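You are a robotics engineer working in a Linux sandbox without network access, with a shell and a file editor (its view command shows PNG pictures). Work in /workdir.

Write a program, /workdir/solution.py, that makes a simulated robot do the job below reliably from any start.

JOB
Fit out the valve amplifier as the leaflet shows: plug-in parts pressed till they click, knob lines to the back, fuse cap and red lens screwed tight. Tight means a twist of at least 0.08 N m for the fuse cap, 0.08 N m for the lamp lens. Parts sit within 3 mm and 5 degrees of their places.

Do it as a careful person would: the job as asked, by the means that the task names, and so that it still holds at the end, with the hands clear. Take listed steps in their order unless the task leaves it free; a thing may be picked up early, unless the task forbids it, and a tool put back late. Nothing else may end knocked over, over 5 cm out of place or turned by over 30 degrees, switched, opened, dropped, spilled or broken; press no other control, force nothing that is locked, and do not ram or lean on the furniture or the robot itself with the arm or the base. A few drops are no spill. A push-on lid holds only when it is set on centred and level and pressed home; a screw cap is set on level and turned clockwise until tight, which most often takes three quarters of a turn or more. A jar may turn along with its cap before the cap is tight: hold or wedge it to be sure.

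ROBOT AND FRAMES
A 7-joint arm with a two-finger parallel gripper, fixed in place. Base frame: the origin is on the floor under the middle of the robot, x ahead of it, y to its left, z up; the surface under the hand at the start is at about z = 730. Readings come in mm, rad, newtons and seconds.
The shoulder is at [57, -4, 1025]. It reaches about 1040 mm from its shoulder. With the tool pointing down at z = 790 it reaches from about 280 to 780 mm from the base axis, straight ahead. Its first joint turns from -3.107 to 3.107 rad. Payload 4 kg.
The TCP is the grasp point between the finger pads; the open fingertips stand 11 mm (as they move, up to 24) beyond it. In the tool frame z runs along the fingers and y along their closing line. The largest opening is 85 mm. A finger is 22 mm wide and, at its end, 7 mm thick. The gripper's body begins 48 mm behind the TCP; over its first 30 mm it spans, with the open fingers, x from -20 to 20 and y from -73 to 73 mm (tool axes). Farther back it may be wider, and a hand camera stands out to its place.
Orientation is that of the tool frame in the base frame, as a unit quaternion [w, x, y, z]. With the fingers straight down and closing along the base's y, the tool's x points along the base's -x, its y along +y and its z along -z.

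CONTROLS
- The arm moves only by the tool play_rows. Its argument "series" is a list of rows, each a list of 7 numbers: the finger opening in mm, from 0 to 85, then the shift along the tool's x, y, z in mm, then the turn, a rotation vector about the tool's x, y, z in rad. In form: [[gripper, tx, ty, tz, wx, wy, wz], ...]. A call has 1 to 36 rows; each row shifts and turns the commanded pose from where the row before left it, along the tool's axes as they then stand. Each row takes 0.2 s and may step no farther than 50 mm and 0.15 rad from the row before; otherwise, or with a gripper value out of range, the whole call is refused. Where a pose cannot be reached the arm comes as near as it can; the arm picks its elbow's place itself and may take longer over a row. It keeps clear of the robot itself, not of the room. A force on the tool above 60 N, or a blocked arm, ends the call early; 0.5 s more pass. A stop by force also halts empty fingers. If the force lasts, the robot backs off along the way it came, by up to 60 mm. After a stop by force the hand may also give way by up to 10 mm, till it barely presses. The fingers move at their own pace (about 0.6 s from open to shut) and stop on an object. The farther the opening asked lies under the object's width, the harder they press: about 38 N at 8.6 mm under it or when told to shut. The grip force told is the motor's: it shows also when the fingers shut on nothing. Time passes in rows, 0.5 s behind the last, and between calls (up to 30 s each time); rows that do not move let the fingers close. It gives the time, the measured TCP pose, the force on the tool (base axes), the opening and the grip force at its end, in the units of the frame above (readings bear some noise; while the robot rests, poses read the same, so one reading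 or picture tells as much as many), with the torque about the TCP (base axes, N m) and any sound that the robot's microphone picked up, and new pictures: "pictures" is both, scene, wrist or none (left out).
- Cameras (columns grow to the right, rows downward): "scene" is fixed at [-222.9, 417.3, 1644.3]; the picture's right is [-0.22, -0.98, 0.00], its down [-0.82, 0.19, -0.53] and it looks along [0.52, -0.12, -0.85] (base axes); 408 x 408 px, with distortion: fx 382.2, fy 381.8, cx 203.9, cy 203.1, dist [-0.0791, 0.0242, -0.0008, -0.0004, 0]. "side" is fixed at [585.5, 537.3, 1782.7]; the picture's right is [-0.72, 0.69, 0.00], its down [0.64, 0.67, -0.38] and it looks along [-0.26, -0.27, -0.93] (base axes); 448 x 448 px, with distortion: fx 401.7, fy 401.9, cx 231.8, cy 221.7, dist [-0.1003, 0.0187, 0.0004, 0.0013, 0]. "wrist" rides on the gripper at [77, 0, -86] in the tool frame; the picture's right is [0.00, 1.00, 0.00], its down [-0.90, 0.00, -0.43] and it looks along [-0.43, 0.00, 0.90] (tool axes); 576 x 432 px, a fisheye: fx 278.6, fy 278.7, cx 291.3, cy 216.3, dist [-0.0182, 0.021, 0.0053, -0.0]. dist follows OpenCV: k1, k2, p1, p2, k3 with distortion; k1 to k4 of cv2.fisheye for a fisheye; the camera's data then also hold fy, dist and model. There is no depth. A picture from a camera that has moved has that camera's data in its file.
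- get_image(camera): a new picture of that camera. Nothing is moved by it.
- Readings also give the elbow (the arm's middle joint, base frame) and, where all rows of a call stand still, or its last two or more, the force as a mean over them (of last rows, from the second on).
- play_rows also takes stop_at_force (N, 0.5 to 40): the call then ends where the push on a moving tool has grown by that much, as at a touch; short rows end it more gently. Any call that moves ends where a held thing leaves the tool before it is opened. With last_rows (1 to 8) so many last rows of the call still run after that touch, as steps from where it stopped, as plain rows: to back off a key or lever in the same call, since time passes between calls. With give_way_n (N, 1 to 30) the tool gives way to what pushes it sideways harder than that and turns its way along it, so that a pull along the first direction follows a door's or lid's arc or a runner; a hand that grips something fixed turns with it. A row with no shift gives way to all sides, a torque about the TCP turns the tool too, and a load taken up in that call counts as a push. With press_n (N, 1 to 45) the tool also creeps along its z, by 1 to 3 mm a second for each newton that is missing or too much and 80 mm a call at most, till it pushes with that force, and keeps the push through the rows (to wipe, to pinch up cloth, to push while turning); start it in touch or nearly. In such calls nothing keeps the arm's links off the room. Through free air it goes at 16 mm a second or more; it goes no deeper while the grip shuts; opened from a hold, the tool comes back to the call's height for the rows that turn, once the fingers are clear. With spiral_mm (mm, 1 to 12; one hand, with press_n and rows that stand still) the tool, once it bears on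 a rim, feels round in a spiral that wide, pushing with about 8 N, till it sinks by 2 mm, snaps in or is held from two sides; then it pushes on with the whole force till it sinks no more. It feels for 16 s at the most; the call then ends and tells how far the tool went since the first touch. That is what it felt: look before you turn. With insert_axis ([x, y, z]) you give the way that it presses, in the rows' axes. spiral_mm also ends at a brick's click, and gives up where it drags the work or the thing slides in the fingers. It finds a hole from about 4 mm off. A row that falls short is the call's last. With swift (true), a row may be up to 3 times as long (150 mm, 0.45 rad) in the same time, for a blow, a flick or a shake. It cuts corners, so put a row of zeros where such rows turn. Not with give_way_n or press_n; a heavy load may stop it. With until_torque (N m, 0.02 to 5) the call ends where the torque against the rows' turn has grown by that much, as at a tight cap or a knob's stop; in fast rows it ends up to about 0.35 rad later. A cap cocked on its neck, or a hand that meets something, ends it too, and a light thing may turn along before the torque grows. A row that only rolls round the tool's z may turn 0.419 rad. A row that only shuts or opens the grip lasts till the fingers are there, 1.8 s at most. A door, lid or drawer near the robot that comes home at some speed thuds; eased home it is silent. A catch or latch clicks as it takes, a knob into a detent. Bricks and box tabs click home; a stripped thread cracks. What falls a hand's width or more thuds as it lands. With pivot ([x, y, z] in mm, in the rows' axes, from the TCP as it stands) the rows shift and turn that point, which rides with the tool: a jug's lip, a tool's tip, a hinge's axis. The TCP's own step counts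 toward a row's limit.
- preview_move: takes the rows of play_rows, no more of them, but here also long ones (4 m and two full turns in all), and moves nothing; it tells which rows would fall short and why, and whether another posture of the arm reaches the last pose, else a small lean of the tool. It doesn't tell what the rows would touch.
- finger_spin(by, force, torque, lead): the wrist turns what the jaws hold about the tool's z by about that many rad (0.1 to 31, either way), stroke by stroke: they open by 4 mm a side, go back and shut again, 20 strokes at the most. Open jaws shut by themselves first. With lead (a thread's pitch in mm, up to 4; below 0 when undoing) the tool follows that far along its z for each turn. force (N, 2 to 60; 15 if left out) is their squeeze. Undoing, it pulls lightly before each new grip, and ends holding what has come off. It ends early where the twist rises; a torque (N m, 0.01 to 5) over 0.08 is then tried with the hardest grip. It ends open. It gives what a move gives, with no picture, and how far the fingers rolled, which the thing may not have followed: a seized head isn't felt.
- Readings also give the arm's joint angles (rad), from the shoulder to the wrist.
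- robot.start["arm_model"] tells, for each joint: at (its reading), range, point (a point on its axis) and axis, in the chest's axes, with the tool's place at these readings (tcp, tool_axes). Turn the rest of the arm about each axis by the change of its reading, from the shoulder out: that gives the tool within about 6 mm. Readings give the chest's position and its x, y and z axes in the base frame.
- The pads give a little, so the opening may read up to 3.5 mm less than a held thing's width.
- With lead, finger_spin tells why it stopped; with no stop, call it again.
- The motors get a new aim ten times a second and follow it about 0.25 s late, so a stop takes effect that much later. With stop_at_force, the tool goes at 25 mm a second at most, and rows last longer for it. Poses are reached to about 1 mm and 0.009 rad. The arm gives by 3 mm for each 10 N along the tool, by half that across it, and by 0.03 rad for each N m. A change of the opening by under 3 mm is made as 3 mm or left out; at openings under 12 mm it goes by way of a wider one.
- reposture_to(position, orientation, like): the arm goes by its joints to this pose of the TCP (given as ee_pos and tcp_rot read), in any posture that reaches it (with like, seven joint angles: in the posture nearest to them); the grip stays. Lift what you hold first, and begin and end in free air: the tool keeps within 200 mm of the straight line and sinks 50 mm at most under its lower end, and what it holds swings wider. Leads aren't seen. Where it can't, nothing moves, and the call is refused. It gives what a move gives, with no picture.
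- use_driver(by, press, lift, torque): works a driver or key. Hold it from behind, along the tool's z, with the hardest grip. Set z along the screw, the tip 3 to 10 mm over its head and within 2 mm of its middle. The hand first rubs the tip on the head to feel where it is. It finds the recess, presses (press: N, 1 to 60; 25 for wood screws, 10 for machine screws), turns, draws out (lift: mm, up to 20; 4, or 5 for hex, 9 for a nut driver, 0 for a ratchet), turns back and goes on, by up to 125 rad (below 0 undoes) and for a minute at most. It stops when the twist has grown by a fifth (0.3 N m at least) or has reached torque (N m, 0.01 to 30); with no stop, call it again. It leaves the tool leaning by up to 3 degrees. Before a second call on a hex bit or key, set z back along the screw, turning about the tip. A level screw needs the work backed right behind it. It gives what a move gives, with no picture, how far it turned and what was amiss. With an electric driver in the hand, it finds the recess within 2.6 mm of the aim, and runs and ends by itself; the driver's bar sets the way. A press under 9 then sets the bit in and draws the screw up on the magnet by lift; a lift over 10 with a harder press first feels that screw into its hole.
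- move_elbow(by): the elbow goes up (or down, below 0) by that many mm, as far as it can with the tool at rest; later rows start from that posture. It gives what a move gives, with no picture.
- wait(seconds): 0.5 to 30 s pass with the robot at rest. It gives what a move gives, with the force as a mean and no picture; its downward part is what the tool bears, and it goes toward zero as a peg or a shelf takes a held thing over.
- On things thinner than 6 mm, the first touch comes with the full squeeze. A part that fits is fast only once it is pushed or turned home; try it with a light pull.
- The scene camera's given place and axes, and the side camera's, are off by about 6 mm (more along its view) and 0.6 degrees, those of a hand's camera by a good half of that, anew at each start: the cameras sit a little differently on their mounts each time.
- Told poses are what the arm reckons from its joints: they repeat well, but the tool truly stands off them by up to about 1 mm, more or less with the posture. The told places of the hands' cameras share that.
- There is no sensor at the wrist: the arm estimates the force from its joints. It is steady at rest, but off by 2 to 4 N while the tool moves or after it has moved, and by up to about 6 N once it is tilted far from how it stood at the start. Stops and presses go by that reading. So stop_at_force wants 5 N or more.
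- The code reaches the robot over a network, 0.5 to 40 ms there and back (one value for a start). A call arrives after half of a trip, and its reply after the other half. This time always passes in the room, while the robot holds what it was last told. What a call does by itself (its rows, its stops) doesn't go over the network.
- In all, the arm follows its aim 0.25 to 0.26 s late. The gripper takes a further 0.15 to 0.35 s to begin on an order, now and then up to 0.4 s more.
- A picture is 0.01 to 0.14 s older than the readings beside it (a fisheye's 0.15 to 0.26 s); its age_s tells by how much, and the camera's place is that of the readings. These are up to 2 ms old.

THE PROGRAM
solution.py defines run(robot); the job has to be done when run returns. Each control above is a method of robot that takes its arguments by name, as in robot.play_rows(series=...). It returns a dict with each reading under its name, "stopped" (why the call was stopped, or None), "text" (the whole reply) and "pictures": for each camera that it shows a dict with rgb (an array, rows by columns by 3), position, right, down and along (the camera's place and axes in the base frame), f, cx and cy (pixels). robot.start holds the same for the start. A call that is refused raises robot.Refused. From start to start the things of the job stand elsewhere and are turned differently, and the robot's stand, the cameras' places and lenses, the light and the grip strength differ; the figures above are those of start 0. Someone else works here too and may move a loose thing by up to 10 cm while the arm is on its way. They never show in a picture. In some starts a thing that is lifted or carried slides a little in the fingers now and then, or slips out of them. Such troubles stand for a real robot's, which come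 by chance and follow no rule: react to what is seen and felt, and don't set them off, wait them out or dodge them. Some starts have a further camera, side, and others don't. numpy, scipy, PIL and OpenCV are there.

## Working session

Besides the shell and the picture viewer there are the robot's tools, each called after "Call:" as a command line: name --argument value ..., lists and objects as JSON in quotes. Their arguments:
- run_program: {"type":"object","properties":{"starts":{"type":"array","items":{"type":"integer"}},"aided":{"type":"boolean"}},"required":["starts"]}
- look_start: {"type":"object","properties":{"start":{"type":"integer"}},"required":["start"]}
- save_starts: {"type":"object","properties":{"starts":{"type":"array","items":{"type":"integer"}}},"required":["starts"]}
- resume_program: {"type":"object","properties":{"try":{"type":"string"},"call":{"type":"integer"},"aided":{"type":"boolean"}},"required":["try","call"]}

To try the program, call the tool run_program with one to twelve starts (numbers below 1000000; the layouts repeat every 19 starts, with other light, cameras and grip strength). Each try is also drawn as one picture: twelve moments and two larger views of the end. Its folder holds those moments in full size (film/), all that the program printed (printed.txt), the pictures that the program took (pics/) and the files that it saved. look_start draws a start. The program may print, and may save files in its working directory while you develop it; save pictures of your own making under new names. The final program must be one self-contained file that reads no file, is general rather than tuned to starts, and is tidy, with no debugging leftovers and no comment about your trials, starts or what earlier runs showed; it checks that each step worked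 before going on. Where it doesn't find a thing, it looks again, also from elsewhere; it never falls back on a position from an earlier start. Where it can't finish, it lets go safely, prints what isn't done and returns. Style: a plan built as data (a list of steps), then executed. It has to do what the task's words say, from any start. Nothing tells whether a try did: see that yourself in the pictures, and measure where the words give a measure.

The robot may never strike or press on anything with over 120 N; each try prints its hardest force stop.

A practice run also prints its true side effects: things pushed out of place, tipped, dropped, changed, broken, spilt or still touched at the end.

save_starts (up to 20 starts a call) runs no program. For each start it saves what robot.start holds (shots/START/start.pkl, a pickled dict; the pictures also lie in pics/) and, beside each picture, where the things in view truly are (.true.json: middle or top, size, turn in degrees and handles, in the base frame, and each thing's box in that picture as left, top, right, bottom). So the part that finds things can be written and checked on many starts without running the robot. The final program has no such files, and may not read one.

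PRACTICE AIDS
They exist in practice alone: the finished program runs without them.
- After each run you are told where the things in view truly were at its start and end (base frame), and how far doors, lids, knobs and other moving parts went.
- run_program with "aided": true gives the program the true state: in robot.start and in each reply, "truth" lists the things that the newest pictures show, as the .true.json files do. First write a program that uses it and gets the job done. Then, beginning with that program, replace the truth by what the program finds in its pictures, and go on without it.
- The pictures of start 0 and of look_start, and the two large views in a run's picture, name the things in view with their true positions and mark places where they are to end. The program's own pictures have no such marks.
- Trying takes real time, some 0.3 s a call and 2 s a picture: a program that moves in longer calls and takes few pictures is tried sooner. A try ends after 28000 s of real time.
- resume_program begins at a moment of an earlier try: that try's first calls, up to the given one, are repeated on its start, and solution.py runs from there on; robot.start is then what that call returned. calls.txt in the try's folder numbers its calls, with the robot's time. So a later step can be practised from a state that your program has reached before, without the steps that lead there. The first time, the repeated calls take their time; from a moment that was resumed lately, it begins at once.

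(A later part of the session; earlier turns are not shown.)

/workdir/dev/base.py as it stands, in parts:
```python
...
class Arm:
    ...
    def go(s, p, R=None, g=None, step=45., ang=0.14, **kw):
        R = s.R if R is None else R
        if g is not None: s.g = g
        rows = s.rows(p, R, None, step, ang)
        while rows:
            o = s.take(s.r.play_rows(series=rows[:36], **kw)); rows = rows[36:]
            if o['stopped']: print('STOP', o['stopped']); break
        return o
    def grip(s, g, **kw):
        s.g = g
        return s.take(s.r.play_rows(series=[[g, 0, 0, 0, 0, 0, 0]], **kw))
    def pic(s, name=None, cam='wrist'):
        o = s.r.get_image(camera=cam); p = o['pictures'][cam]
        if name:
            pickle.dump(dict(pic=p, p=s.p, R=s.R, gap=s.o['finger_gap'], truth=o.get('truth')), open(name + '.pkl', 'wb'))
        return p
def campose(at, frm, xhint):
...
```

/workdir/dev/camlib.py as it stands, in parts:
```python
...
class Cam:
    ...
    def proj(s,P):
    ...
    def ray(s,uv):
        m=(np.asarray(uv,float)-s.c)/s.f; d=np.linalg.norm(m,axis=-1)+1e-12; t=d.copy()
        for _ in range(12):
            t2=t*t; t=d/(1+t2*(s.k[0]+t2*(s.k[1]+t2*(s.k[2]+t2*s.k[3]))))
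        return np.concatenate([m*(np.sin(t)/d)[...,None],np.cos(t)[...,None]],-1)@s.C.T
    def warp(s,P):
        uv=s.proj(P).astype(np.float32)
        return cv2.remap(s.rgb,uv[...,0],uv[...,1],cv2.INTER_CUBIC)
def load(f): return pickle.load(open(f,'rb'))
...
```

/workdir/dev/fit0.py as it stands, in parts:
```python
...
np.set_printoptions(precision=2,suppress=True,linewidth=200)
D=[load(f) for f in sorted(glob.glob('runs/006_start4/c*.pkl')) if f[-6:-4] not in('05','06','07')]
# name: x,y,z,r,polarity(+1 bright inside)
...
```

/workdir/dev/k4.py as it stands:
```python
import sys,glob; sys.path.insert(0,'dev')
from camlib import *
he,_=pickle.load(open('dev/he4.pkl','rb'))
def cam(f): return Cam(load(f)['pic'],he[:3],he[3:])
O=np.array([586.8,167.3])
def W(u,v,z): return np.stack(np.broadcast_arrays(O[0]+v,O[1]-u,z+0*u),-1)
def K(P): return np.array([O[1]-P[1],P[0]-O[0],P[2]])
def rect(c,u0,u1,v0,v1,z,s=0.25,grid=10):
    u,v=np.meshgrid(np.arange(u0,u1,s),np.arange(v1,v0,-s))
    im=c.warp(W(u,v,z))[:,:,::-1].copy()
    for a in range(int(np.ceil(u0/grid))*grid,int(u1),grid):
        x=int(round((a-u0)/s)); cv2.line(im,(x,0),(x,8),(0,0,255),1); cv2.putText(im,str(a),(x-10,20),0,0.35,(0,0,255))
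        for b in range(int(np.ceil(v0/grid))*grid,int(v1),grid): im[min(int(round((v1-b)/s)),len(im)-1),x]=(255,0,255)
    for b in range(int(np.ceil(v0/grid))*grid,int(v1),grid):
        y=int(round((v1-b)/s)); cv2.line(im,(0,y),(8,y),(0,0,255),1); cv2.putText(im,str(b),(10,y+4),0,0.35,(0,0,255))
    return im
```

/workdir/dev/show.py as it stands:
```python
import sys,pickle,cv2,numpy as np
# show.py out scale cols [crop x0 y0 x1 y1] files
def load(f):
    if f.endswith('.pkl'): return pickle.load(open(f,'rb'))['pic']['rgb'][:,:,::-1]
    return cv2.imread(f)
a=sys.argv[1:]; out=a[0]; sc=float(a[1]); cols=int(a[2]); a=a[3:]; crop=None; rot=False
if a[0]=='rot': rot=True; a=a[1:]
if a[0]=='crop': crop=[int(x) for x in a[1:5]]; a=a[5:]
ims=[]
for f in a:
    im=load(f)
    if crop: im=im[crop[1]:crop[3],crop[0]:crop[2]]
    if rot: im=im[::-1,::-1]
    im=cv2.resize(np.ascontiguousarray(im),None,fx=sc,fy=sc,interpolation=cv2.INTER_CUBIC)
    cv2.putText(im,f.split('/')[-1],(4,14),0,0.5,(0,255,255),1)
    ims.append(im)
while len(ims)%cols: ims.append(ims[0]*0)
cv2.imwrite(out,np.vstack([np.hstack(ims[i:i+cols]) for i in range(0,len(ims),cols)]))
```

View /workdir/v/a.png

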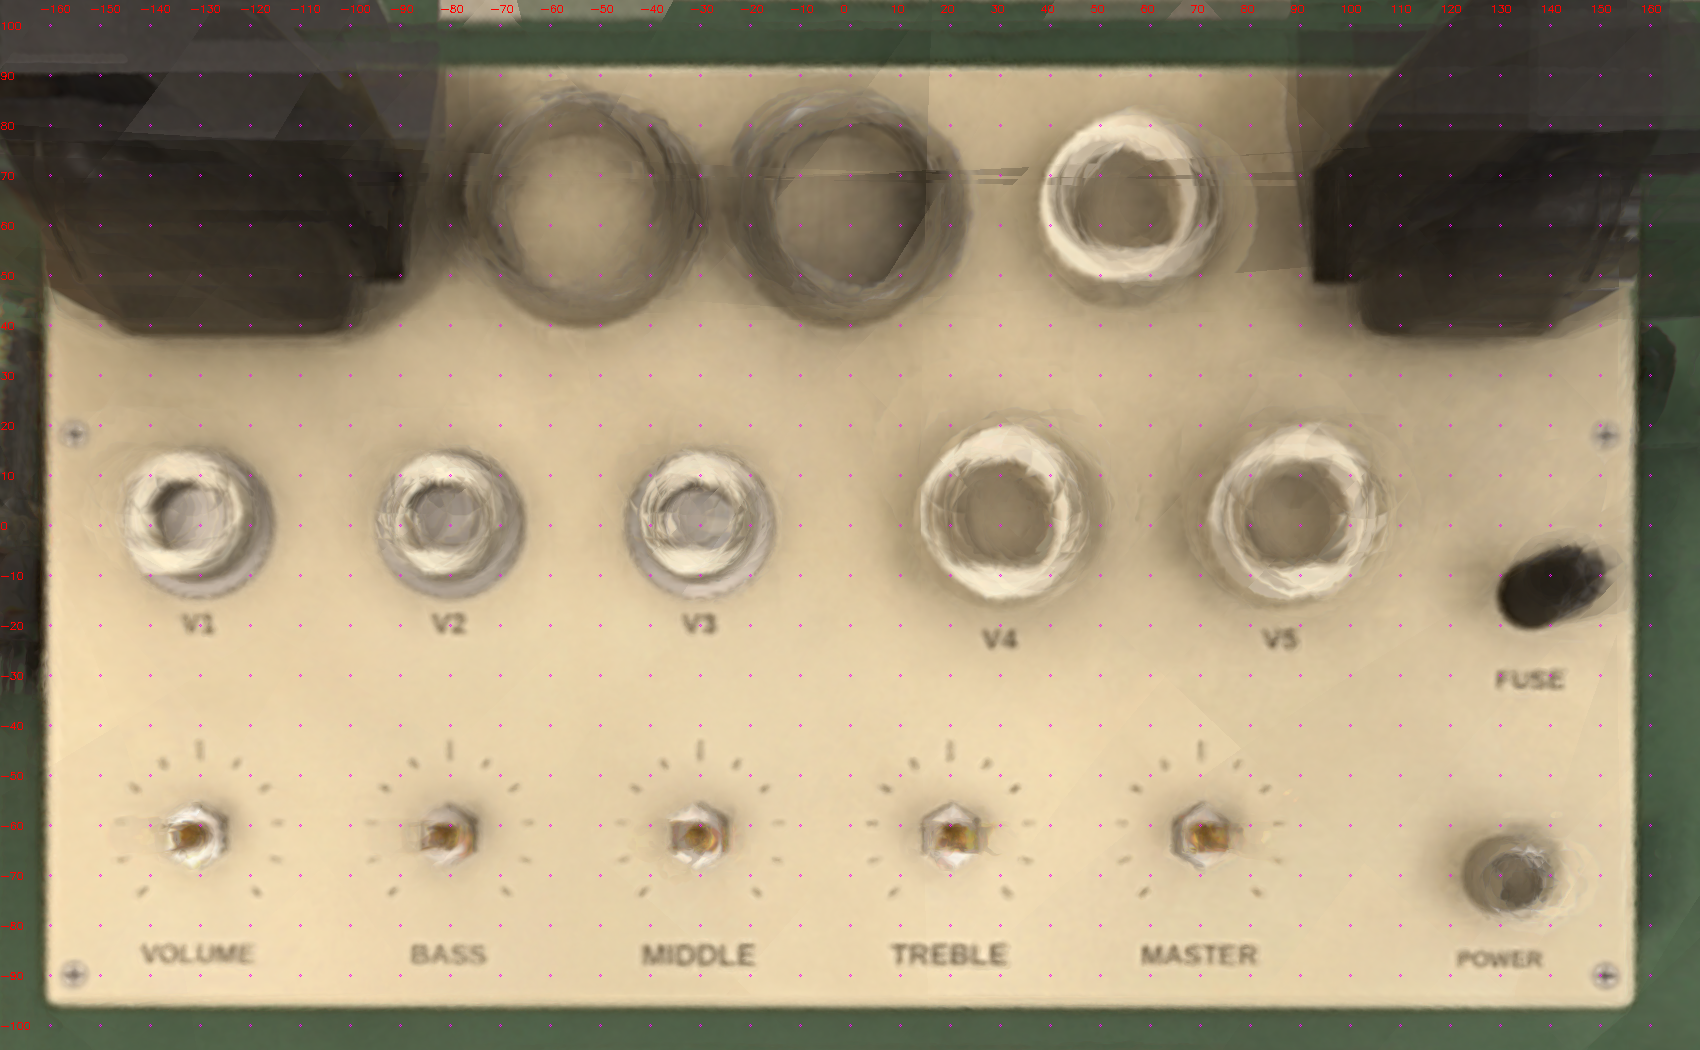

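```bash
cd /workdir; sed -i 's/^O=.*/O=np.array([584.8,169.3])/' dev/k4.py; cat >> dev/k4.py <<'EOF'
def circ(u,v,z,r): a=np.linspace(0,2*np.pi,49); return W(u+r*np.cos(a),v+r*np.sin(a),z+0*a)
def seg(a,b): t=np.linspace(0,1,30)[:,None]; p=np.array(a)*(1-t)+np.array(b)*t; return W(p[:,0],p[:,1],p[:,2])
def box(u0,u1,v0,v1,z0,z1):
    c=[(u0,v0),(u1,v0),(u1,v1),(u0,v1)]; L=[]
    for i in range(4):
        L+=[seg((*c[i],z0),(*c[i],z1)),seg((*c[i],z0),(*c[i-1],z0)),seg((*c[i],z1),(*c[i-1],z1))]
    return L
def draw(c,L,sc=3):
    im=cv2.resize(c.rgb[:,:,::-1],None,fx=sc,fy=sc,interpolation=cv2.INTER_CUBIC)
    for P in L:
        uv=(c.proj(P)+.5)*sc-.5
        for p in uv[::1]:
            if 0<=p[0]<im.shape[1]-1 and 0<=p[1]<im.shape[0]-1: im[int(round(p[1])),int(round(p[0]))]=(255,0,255)
    return im
EOF
python3 - <<'EOF'
import sys; sys.path.insert(0,'dev')
from k4 import *
R='runs/006_start4/'; R4='runs/004_start4/'
cs=[cam(f) for f in sorted(glob.glob(R+'c*.pkl')) if f[-6:-4] not in('05','06','07')]+[cam(R4+'ch%d.pkl'%i) for i in range(7)]+[cam(R4+'leaf%d.pkl'%i) for i in range(3)]
rows=[]
for (u0,v0,w,zs) in [(-52,62,28,(801,803,805,807,809)),(138,-12,14,(813,816,819,822,825)),(132,-68,14,(799,801,803,805,807)),(22,-60,14,(803,805,807,809,811))]:
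    row=[]
    for z in zs:
        u,v=np.meshgrid(np.linspace(u0-w,u0+w,280),np.linspace(v0+w,v0-w,280)); st=[]
        for c in cs:
            uv=c.proj(W(u,v,z)); 
            if uv[...,1].max()>255 or uv[...,1].min()<2 or uv[...,0].min()<30 or uv[...,0].max()>545: continue
            st.append(c.warp(W(u,v,z)))
        im=np.mean(st,0); im=(255*(im/255)**(0.5 if u0==138 else 1)).astype(np.uint8)[:,:,::-1].copy()
        for k in range(-25,26,5): cv2.circle(im,(int(140+k*140/w),140),1,(255,0,255)); cv2.circle(im,(140,int(140+k*140/w)),1,(255,0,255))
        cv2.putText(im,'%d n%d'%(z,len(st)),(3,14),0,.5,(0,0,255)); row.append(im)
    rows.append(np.hstack(row))
cv2.imwrite('v/a.png',np.vstack(rows))
L=box(-160,160,-95,95,745,793)+box(-153,-87,50,74,793,849)+box(-147,-93,40,84,795,845)+box(95,149,50,74,793,843)+box(101,143,40,84,795,839)+box(-360,-210,-165,95,742,755)+box(-370,365,-200,290,730,742)
d=load('runs/003_start4/leaf0.pkl')
cv2.imwrite('v/b.png',np.vstack([draw(cam('runs/003_start4/top0.pkl'),L,3)[:950],draw(cam('runs/003_start4/leaf0.pkl'),L,3)[:1100]]))
EOF
```

```text
(no output)
```

View /workdir/v/a.png

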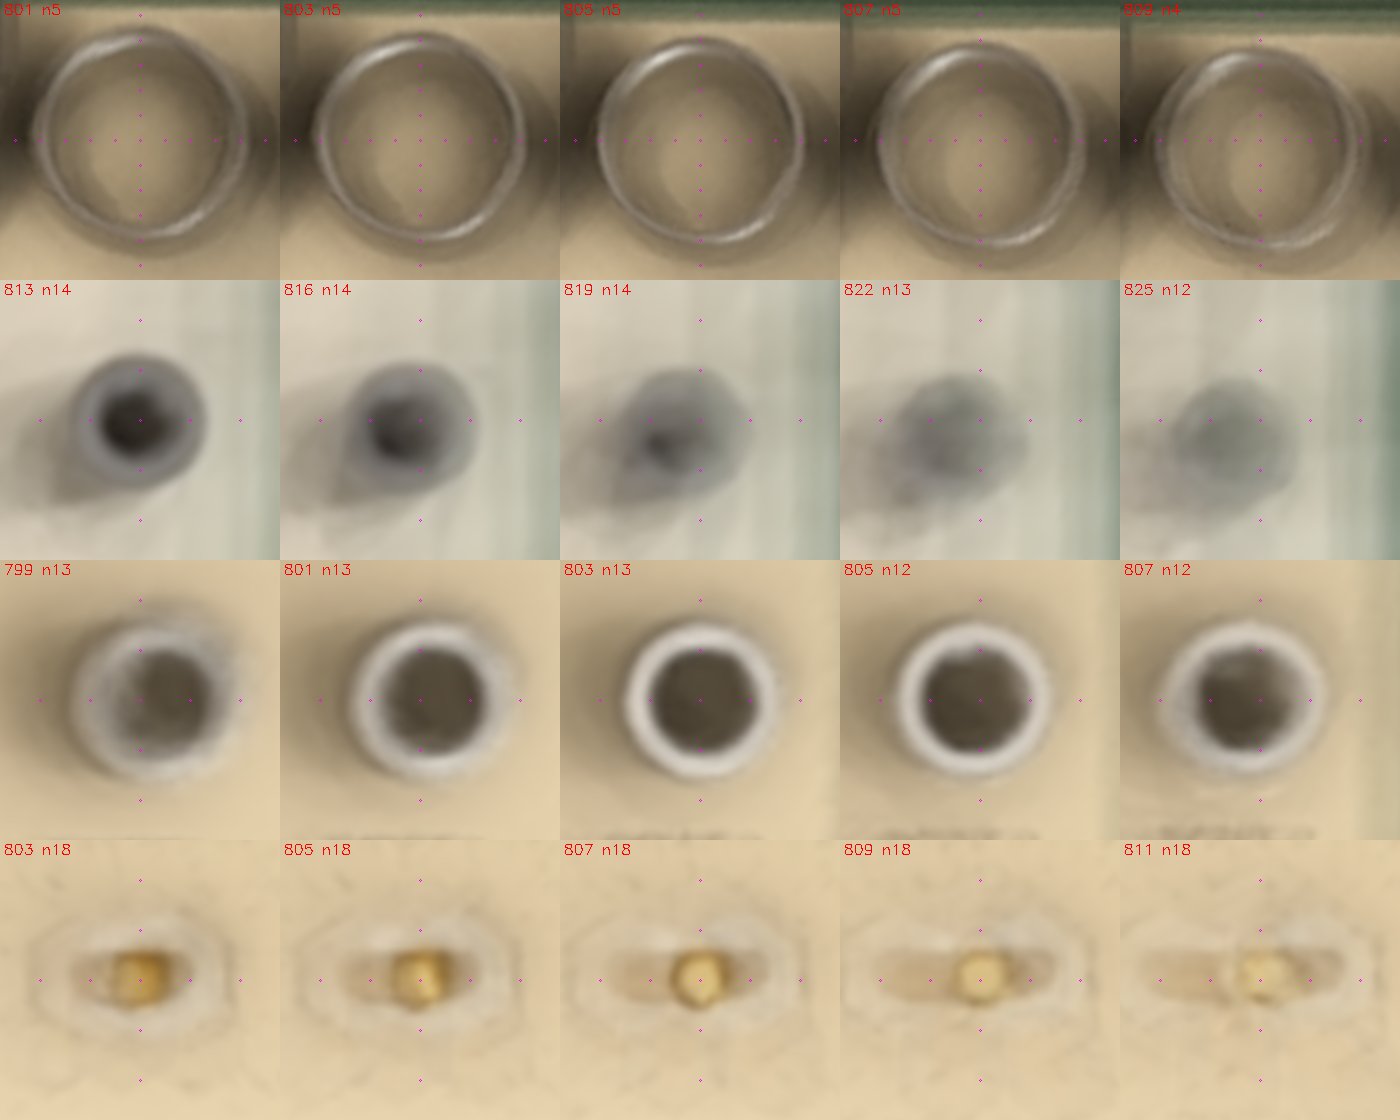

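View /workdir/v/b.png

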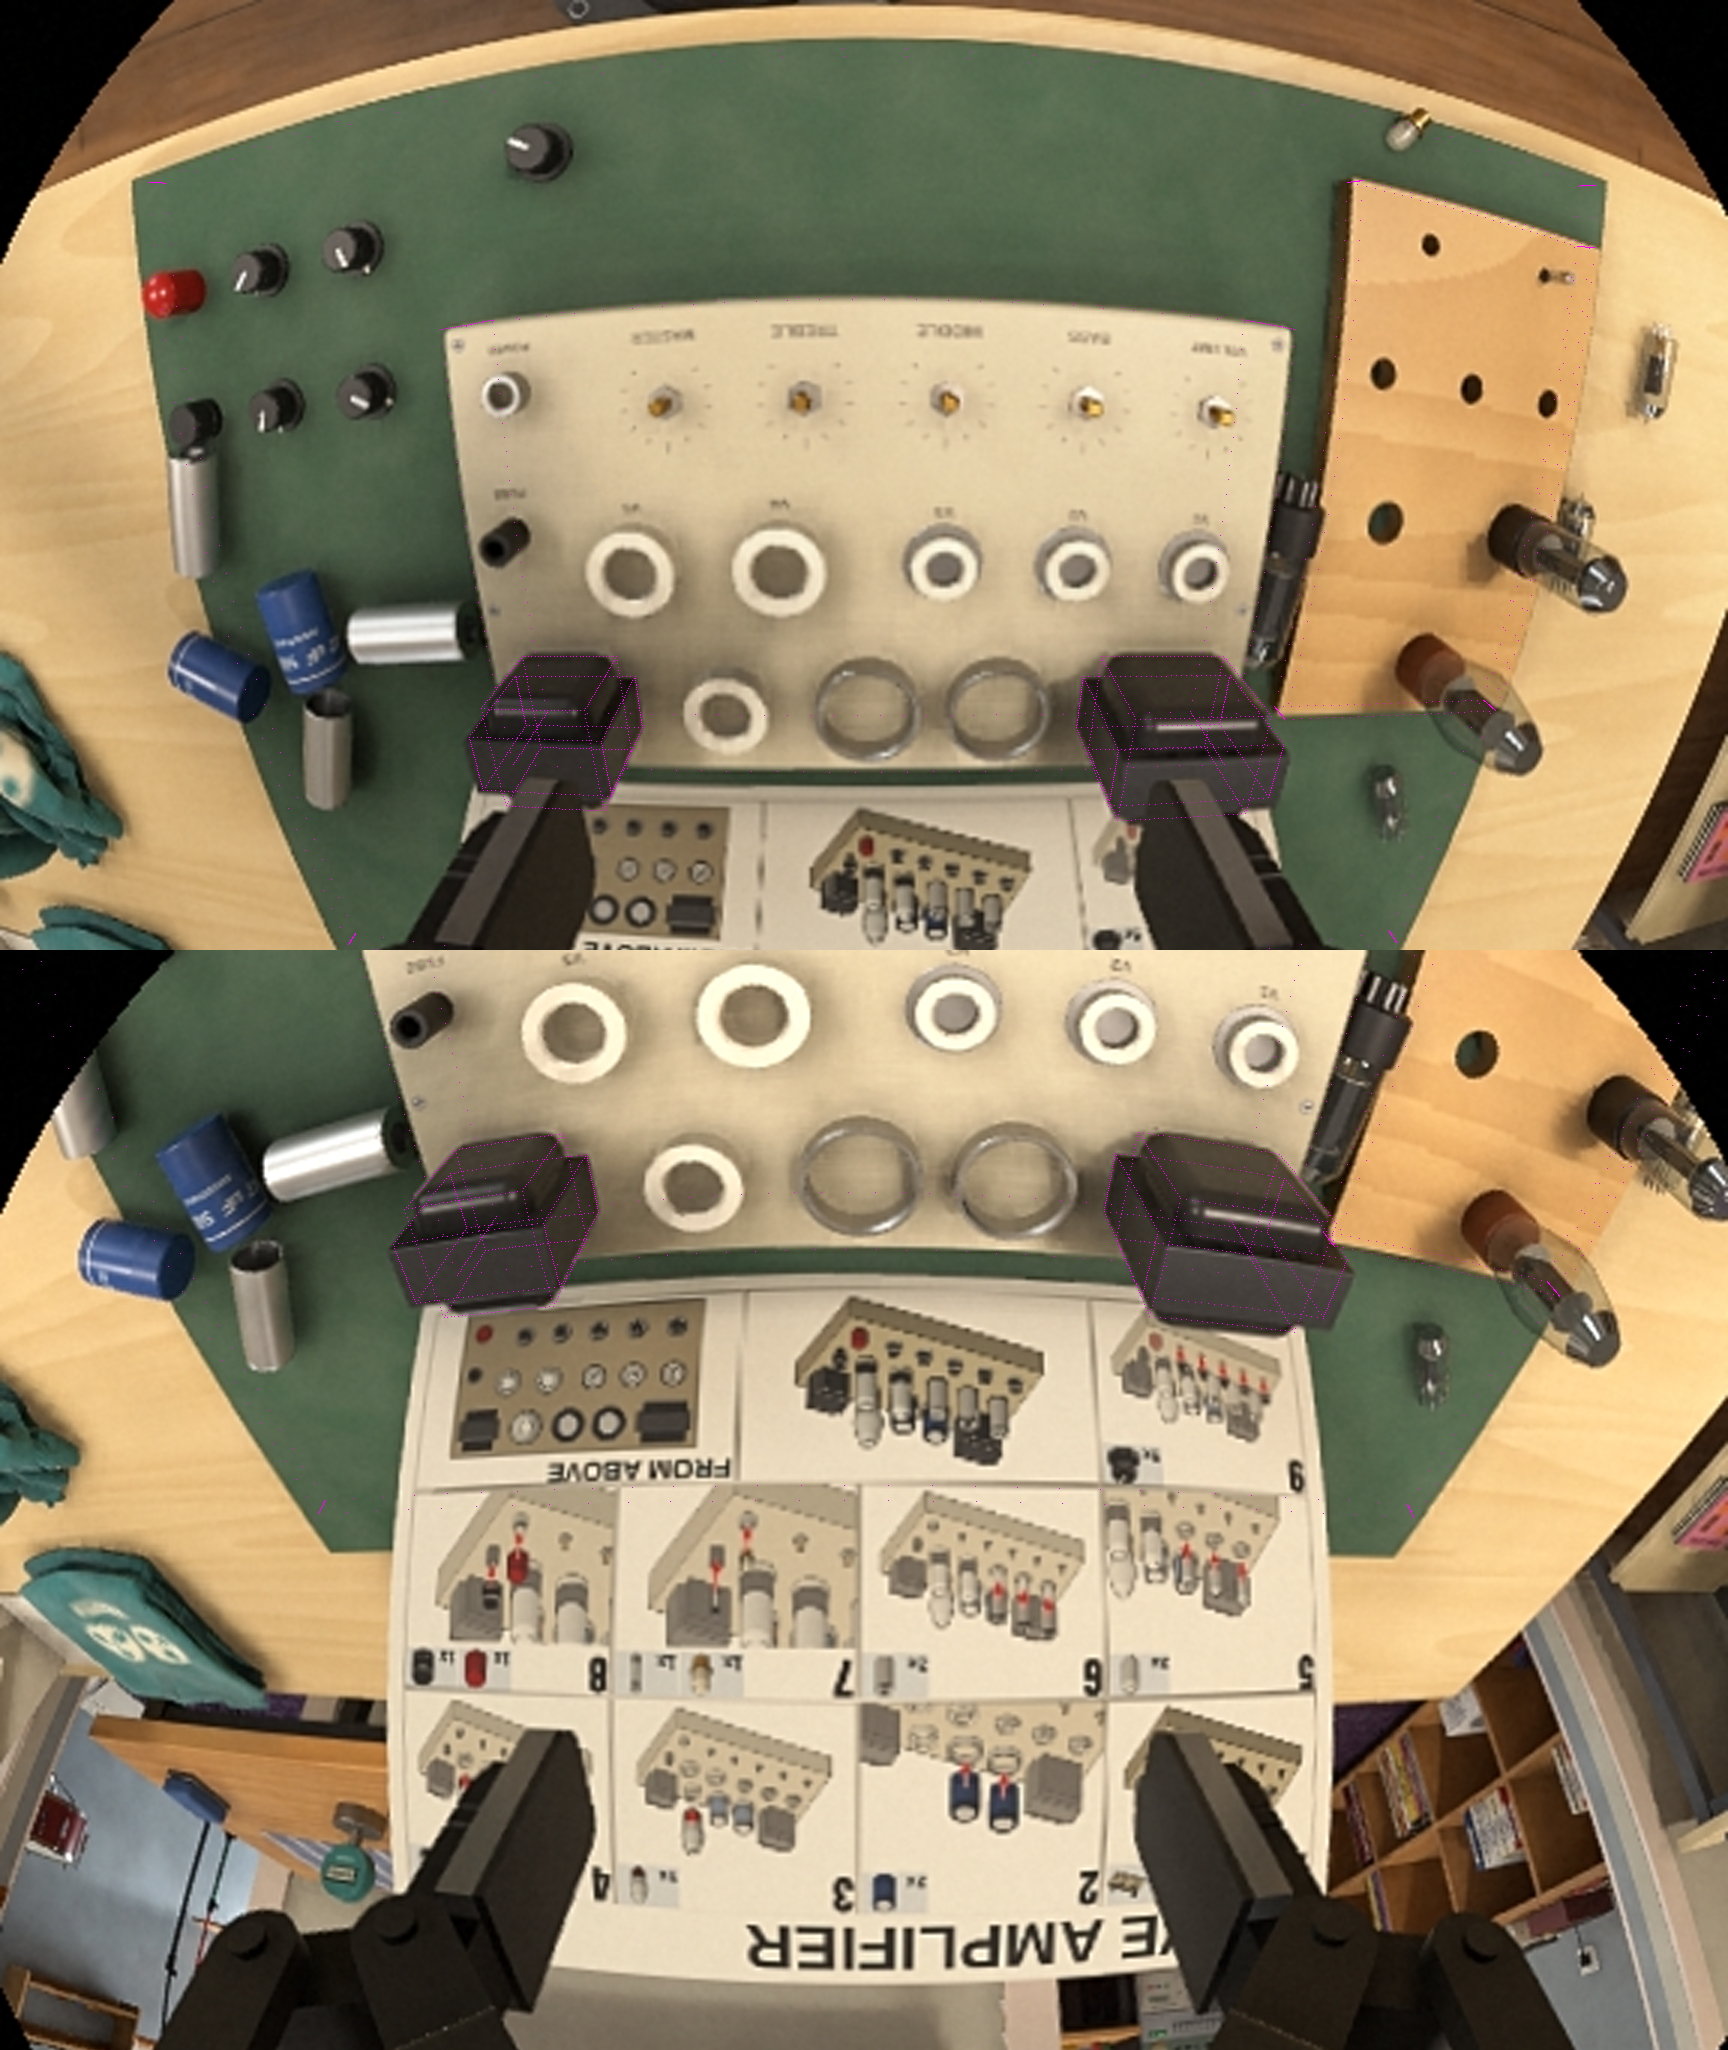

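```bash
cd /workdir; cat > dev/truth.py <<'EOF'
import json,numpy as np
def things(s):
    d={}
    for c in ['scene','side','wrist']:
        for t in json.load(open(f'/workdir/shots/{s}/pics/000_{c}.true.json'))['things']: d[(t['name'],tuple(t['centre']))]=t
    return list(d.values())
def kit(s):
    k=[t for t in things(s%19) if t['name']=='control knob' and t['yaw'] in (-20,-65)][0]
    yaw=np.radians(k['yaw']-25); R=np.array([[np.cos(yaw),-np.sin(yaw)],[np.sin(yaw),np.cos(yaw)]])
    return np.array(k['centre'][:2])-R@[228,-137],yaw,R
EOF
python3 - <<'EOF'
import sys; sys.path.insert(0,'dev')
from k4 import *
from truth import *
np.set_printoptions(precision=0,suppress=True)
c=cam('runs/003_start4/leaf0.pkl')
def at(c,uv,z): r=c.ray(np.array(uv,float)); return K(c.p+r*(z-c.p[2])/r[2])
print('mat',at(c,(330/3,602/3),742),at(c,(1395/3,606/3),742),'leaf bottom',at(c,(860/3,325/3),742),at(c,(860/3,325/3),746))
st=pickle.load(open('shots/4/start.pkl','rb'))
ims=[]
for s in (4,3,1):
    st=pickle.load(open(f'shots/{s}/start.pkl','rb')); o,yaw,R=kit(s)
    c=Cam(st['pictures']['side' if s!=1 else 'scene'])
    u,v=np.meshgrid(np.arange(-700,1000,1.2),np.arange(620,-300,-1.2))
    P=np.stack([u,v],-1)@R.T+o
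    im=c.warp(np.concatenate([P,0*u[...,None]+730],-1))[:,:,::-1].copy()
    for a in range(-600,1000,100):
        cv2.putText(im,str(a),(int((a+700)/1.2)-10,12),0,.4,(0,255,255))
        for b in range(-200,601,100): cv2.circle(im,(int((a+700)/1.2),int((620-b)/1.2)),2,(255,0,255),-1)
    if s==4: ims.append(im)
    if s==1: ims.append(im)
im=ims[0]*0+255
col={'small valve':(0,0,0),'power valve':(120,120,120),'rectifier valve':(0,80,160),'valve shield':(0,160,0),'smoothing capacitor':(255,0,0),'pilot lamp':(0,200,255),'lamp lens':(0,0,255),'fuse cap':(255,0,255)}
def px(p): return (int((p[0]+700)/1.2),int((620-p[1])/1.2))
for b in [(-160,160,-95,95),(-360,-210,-165,95),(-370,370,-200,365)]: cv2.rectangle(im,px((b[0],b[2])),px((b[1],b[3])),(0,0,0))
for s in range(19):
    o,yaw,R=kit(s); rb=R.T@(-o); print(s,o,np.degrees(yaw),'robot in kit frame',rb)
    for t in things(s):
        if t['name'] in col:
            p=R.T@(np.array(t['centre'][:2])-o); cv2.circle(im,px(p),4,col[t['name']],-1); cv2.putText(im,str(s),px(p+[5,0]),0,.35,col[t['name']])
cv2.imwrite('v/a.png',np.vstack([ims[1],im]))
# leaflet corners from two fixed cameras
EOF
```

```text
mat [379. 333. 742.] [-380.  333.  742.] leaf bottom [  0. 139. 742.] [  0. 137. 746.]
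0 [400. 357.] -45.0 robot in kit frame [ -30. -535.]
1 [506. 393.] -45.0 robot in kit frame [ -80. -636.]
2 [541. 287.] -45.0 robot in kit frame [-179. -585.]
3 [541. 357.] -45.0 robot in kit frame [-130. -635.]
4 [585. 170.] -90.0 robot in kit frame [ 170. -585.]
5 [435. 322.] -45.0 robot in kit frame [ -80. -535.]
6 [506. 322.] -45.0 robot in kit frame [-130. -585.]
7 [635. -30.] -90.0 robot in kit frame [ -30. -635.]
8 [506. 251.] -45.0 robot in kit frame [-180. -535.]
9 [541. 357.] -45.0 robot in kit frame [-130. -635.]
10 [435. 322.] -45.0 robot in kit frame [ -80. -535.]
11 [471. 357.] -45.0 robot in kit frame [ -80. -585.]
12 [541. 357.] -45.0 robot in kit frame [-130. -635.]
13 [541. 287.] -45.0 robot in kit frame [-179. -585.]
14 [541. 287.] -45.0 robot in kit frame [-179. -585.]
15 [400. 357.] -45.0 robot in kit frame [ -30. -535.]
16 [435. 322.] -45.0 robot in kit frame [ -80. -535.]
17 [541. 286.] -45.0 robot in kit frame [-180. -585.]
18 [400. 357.] -45.0 robot in kit frame [ -30. -535.]
```

View /workdir/v/a.png

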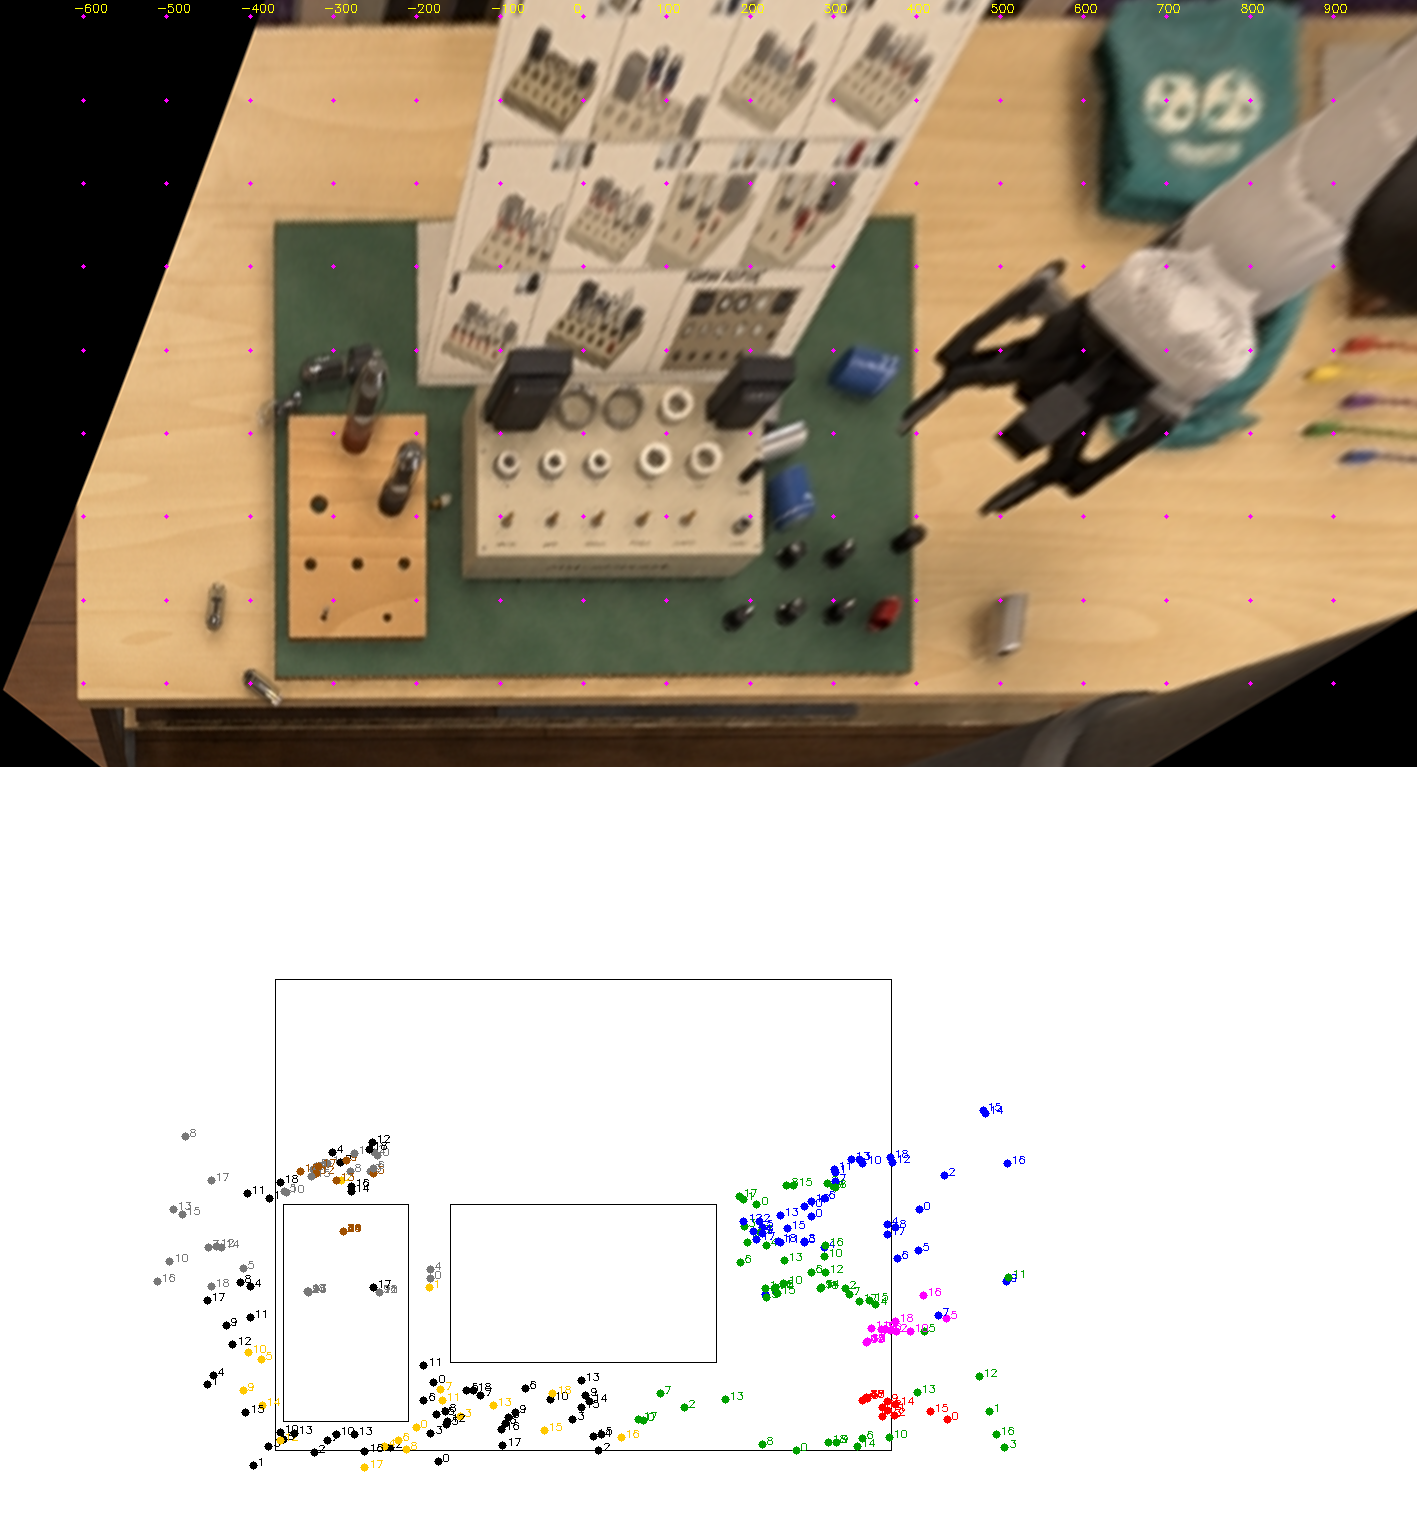

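```bash
cd /workdir
python3 - <<'EOF'
import pickle,numpy as np
from scipy.spatial.transform import Rotation as Rot
np.set_printoptions(precision=3,suppress=True,linewidth=200)
for s in (4,7,12):
    st=pickle.load(open(f'shots/{s}/start.pkl','rb')); m=st['arm_model']
    P=np.array(m['point']);A=np.array(m['axis']);q=np.array(m['at']);tcp=np.array(m['tcp']);T=np.array(m['tool_axes']).T
    for i in range(6,-1,-1):
        R=Rot.from_rotvec(-q[i]*A[i]/np.linalg.norm(A[i])).as_matrix()
        P[i+1:]=(P[i+1:]-P[i])@R.T+P[i]; A[i+1:]=A[i+1:]@R.T; tcp=R@(tcp-P[i])+P[i]; T=R@T
    print(np.hstack([P,A]),tcp,T)
EOF
```

```text
[[  60.       0.    -128.4      0.       0.       1.   ]
 [  59.986   -5.391   -0.      -0.       1.       0.   ]
 [  60.019  -11.748  210.409   -0.      -0.      -1.   ]
 [  60.043   -5.344  420.73    -0.       1.      -0.   ]
 [  60.051    1.09   629.12    -0.      -0.      -1.   ]
 [  60.034    1.186  735.076   -0.       1.      -0.   ]
 [  60.016    1.43   902.576   -0.      -0.      -1.   ]] [  59.968    1.448 1044.576] [[-1.  0.  0.]
 [-0. -1.  0.]
 [ 0.  0.  1.]]
[[  60.       0.    -128.4      0.       0.       1.   ]
 [  59.984   -5.408   -0.       0.       1.       0.   ]
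 [  59.984  -11.761  210.332   -0.      -0.      -1.   ]
 [  59.975   -5.373  420.727   -0.       1.       0.   ]
 [  59.924    1.008  629.133   -0.      -0.      -1.   ]
 [  59.899    1.162  735.107   -0.       1.       0.   ]
 [  59.915    1.308  902.607   -0.       0.      -1.   ]] [  59.974    1.256 1044.607] [[-1.  0.  0.]
 [-0. -1. -0.]
 [ 0. -0.  1.]]
[[  60.       0.    -128.4      0.       0.       1.   ]
 [  59.966   -5.423    0.       0.       1.       0.   ]
 [  59.973  -11.803  210.394   -0.      -0.      -1.   ]
 [  59.979   -5.349  420.808    0.       1.      -0.   ]
 [  60.058    0.974  629.295    0.      -0.      -1.   ]
 [  60.002    1.214  735.235    0.       1.      -0.   ]
 [  60.035    1.348  902.735   -0.      -0.      -1.   ]] [  60.014    1.362 1044.735] [[-1. -0.  0.]
 [ 0. -1.  0.]
 [ 0.  0.  1.]]
```

```bash
cd /workdir; cat > dev/e1.py <<'EOF'
def run(robot):
    a = Arm(robot)
    def shot(name, at, frm, az):
        p, R = campose(at, np.array(frm,float), np.array([math.cos(az), math.sin(az), 0]))
        a.go([a.p[0],a.p[1],max(a.p[2],900)]); a.go([p[0],p[1],900],R); o=a.go(p, R); a.grip(a.g); a.pic(name); print(name,p,a.p-p)
    shot('lamp',[390,409,748],[390,409,860],0)
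    shot('small',[475,610,741],[450,570,860],0)
    shot('small2',[475,610,741],[430,590,860],0.9)
    shot('power',[602,354,758],[560,354,935],0)
    a.go([a.p[0],a.p[1],950])
    shot('rect',[648,458,800],[500,440,850],0)
    shot('fuse',[442,495,760],[360,470,840],0.2)
    a.go([a.p[0],a.p[1],950]); a.go([500,100,950])
    shot('sock1',[587,250,800],[470,250,850],0)
    shot('sock2',[560,50,800],[450,50,850],0)
    shot('lens',[470,-150,755],[370,-150,810],0)
    shot('cap',[628,-119,760],[628,-119,890],0)
    shot('shield',[560,-181,756],[560,-181,880],0)
    shot('shield2',[560,-181,756],[470,-200,830],0)
    shot('cap2',[650,-160,760],[600,-300,840],1.2)
    a.go([a.p[0],a.p[1],1000])
    shot('leafA',[800,170,880],[520,-150,1050],0.7)
    shot('leafB',[800,170,880],[400,420,1150],-0.5)
EOF
cat dev/base.py dev/e1.py > solution.py
```

```text
(no output)
```

Call:
run_program --starts '[4]'

```text
start 4: the program ran to its end; ended at 83 s after 79 calls; force stops 0; side effects: none; picture: runs/007_start4/film.png
truly, at the start (base frame, mm): fuse middle [442.0, 495.0, 758.0], turned -90.0 degrees; small valve middle [582.0, 570.0, 740.0], turned 91.0 degrees; valve shield middle [631.0, -50.0, 756.0], turned 2.0 degrees; small valve middle [742.0, 471.0, 752.0], turned -61.0 degrees; valve shield middle [702.0, -130.0, 756.0], turned 69.0 degrees; small valve middle [475.0, 614.0, 741.0], turned -90.0 degrees; valve shield middle [560.0, -181.0, 756.0], turned 76.0 degrees; power valve middle [575.0, 500.0, 790.0], turned -90.0 degrees; power valve middle [602.0, 354.0, 758.0], turned 9.0 degrees; rectifier valve middle [648.0, 458.0, 799.0], turned -90.0 degrees; smoothing capacitor middle [628.0, -119.0, 760.0], turned -83.0 degrees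; smoothing capacitor middle [656.0, -195.0, 759.0], turned 159.0 degrees; pilot lamp middle [390.0, 409.0, 748.0], turned -108.0 degrees; fuse cap middle [515.0, -170.0, 753.0], turned -90.0 degrees; lamp lens middle [448.0, -170.0, 757.0], turned -90.0 degrees; control knob middle [448.0, -58.0, 751.0], turned -65.0 degrees
truly, at the end (base frame, mm): fuse middle [442.0, 495.0, 758.0], turned -90.0 degrees; small valve middle [582.0, 570.0, 740.0], turned 91.0 degrees; valve shield middle [631.0, -50.0, 756.0], turned 2.0 degrees; small valve middle [742.0, 471.0, 752.0], turned -61.0 degrees; valve shield middle [702.0, -130.0, 756.0], turned 69.0 degrees; small valve middle [475.0, 614.0, 741.0], turned -90.0 degrees; valve shield middle [560.0, -181.0, 756.0], turned 76.0 degrees; power valve middle [575.0, 500.0, 790.0], turned -90.0 degrees; power valve middle [602.0, 354.0, 758.0], turned 9.0 degrees; rectifier valve middle [648.0, 458.0, 799.0], turned -90.0 degrees; smoothing capacitor middle [629.0, -122.0, 760.0], turned -84.0 degrees; smoothing capacitor middle [656.0, -195.0, 759.0], turned 159.0 degrees; pilot lamp middle [390.0, 409.0, 748.0], turned -108.0 degrees; fuse cap middle [515.0, -170.0, 753.0], turned -90.0 degrees; lamp lens middle [448.0, -170.0, 757.0], turned -90.0 degrees; control knob middle [448.0, -58.0, 751.0], turned -65.0 degrees
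lamp [422.66 409.   749.28] [-0.36  7.   15.22]
small [503.66 602.56 763.12] [-0.36  0.14  0.58]
small2 [486.16 632.56 768.57] [ 13.44 -31.26 106.23]
power [617.34 354.   834.82] [-5.74  6.5   7.58]
rect [615.24 442.26 843.72] [-1.04  0.34 -0.02]
fuse [459.87 495.68 788.11] [-0.27  0.12 -0.41]
sock1 [584.65 250.   836.53] [-0.35  0.6  -0.43]
sock2 [564.31  50.   833.92] [-0.01  0.6  -0.82]
lens [ 482.75 -150.    785.27] [ 0.05 -0.3  -0.37]
cap [ 660.66 -119.    779.28] [-13.36  -1.9   79.82]
shield [ 592.66 -181.    769.28] [-0.96 -2.7   0.82]
shield2 [ 575.54 -188.37  784.72] [0.56 0.07 0.08]
cap2 [ 639.79 -194.28  816.25] [-45.19   3.08  82.45]
leafA [ 604.45  -72.4  1036.94] [-0.25 -0.5  -0.04]
leafB [ 497.18  363.78 1123.15] [-0.78  2.02 -0.55]
```

```bash
cd /workdir; python3 - <<'EOF'
import sys,os; sys.path.insert(0,'dev')
from k4 import *
R=sorted(glob.glob('runs/*start4'))[-1]+'/'
def strip(f,c0,ax,L,Wd,s=0.125,g=1):
    c=cam(f); ax=np.array(ax,float); ax/=np.linalg.norm(ax); c0=np.array(c0,float); n=np.cross(ax,c0-c.p); n/=np.linalg.norm(n)
    a,b=np.meshgrid(np.arange(-60,60,s),np.arange(-Wd,Wd,s))
    im=(255*(c.warp(c0+a[...,None]*ax+b[...,None]*n)[:,:,::-1]/255)**g).astype(np.uint8).copy()
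    for k in range(-60,60,5):
        x=int((k+60)/s); cv2.putText(im,str(k),(x-8,10),0,.35,(0,0,255))
        for j in range(-20,21,5):
            if abs(j)<Wd: cv2.circle(im,(x,int((j+Wd)/s)),1,(255,0,255))
    return im
def A(y,t): y=np.radians(y); t=np.radians(t); return [np.cos(y)*np.sin(t),np.sin(y)*np.sin(t),np.cos(t)]
L=[strip(R+'lamp.pkl',[390,408.5,748],A(-18,90),25,12),strip(R+'small.pkl',[475,613.5,741],A(0,90),55,16),strip(R+'power.pkl',[602,353.5,758],A(0,90),93,22,g=.6),strip(R+'rect.pkl',[648,457.5,799],[0,0,1],110,26),strip(R+'rect.pkl',[575,499.5,790],[0,0,1],110,20)]
M=[strip(R+'fuse.pkl',[442,494.5,758],[0,0,1],25,10),strip(R+'lens.pkl',[448,-170.5,757],[0,0,1],25,16),strip(R+'lens.pkl',[448,-114.5,751],[0,0,1],25,16,g=.5),strip(R+'cap.pkl',[628,-119.5,760],A(7,90),25,22),strip(R+'shield.pkl',[560,-181.5,756],A(166,90),25,18),strip(R+'lens.pkl',[515,-170.5,753],[0,0,1],25,14,g=.5)]
cv2.imwrite('v/a.png',np.hstack([np.vstack(L),np.vstack(M)]))
os.system(f'python3 dev/show.py v/b.png 2.2 2 rot crop 80 70 500 300 {R}sock1.pkl {R}sock2.pkl {R}shield2.pkl {R}cap2.pkl; python3 dev/show.py v/c.png 1.5 2 {R}leafA.pkl {R}leafB.pkl')
EOF
```

```text
(no output)
```

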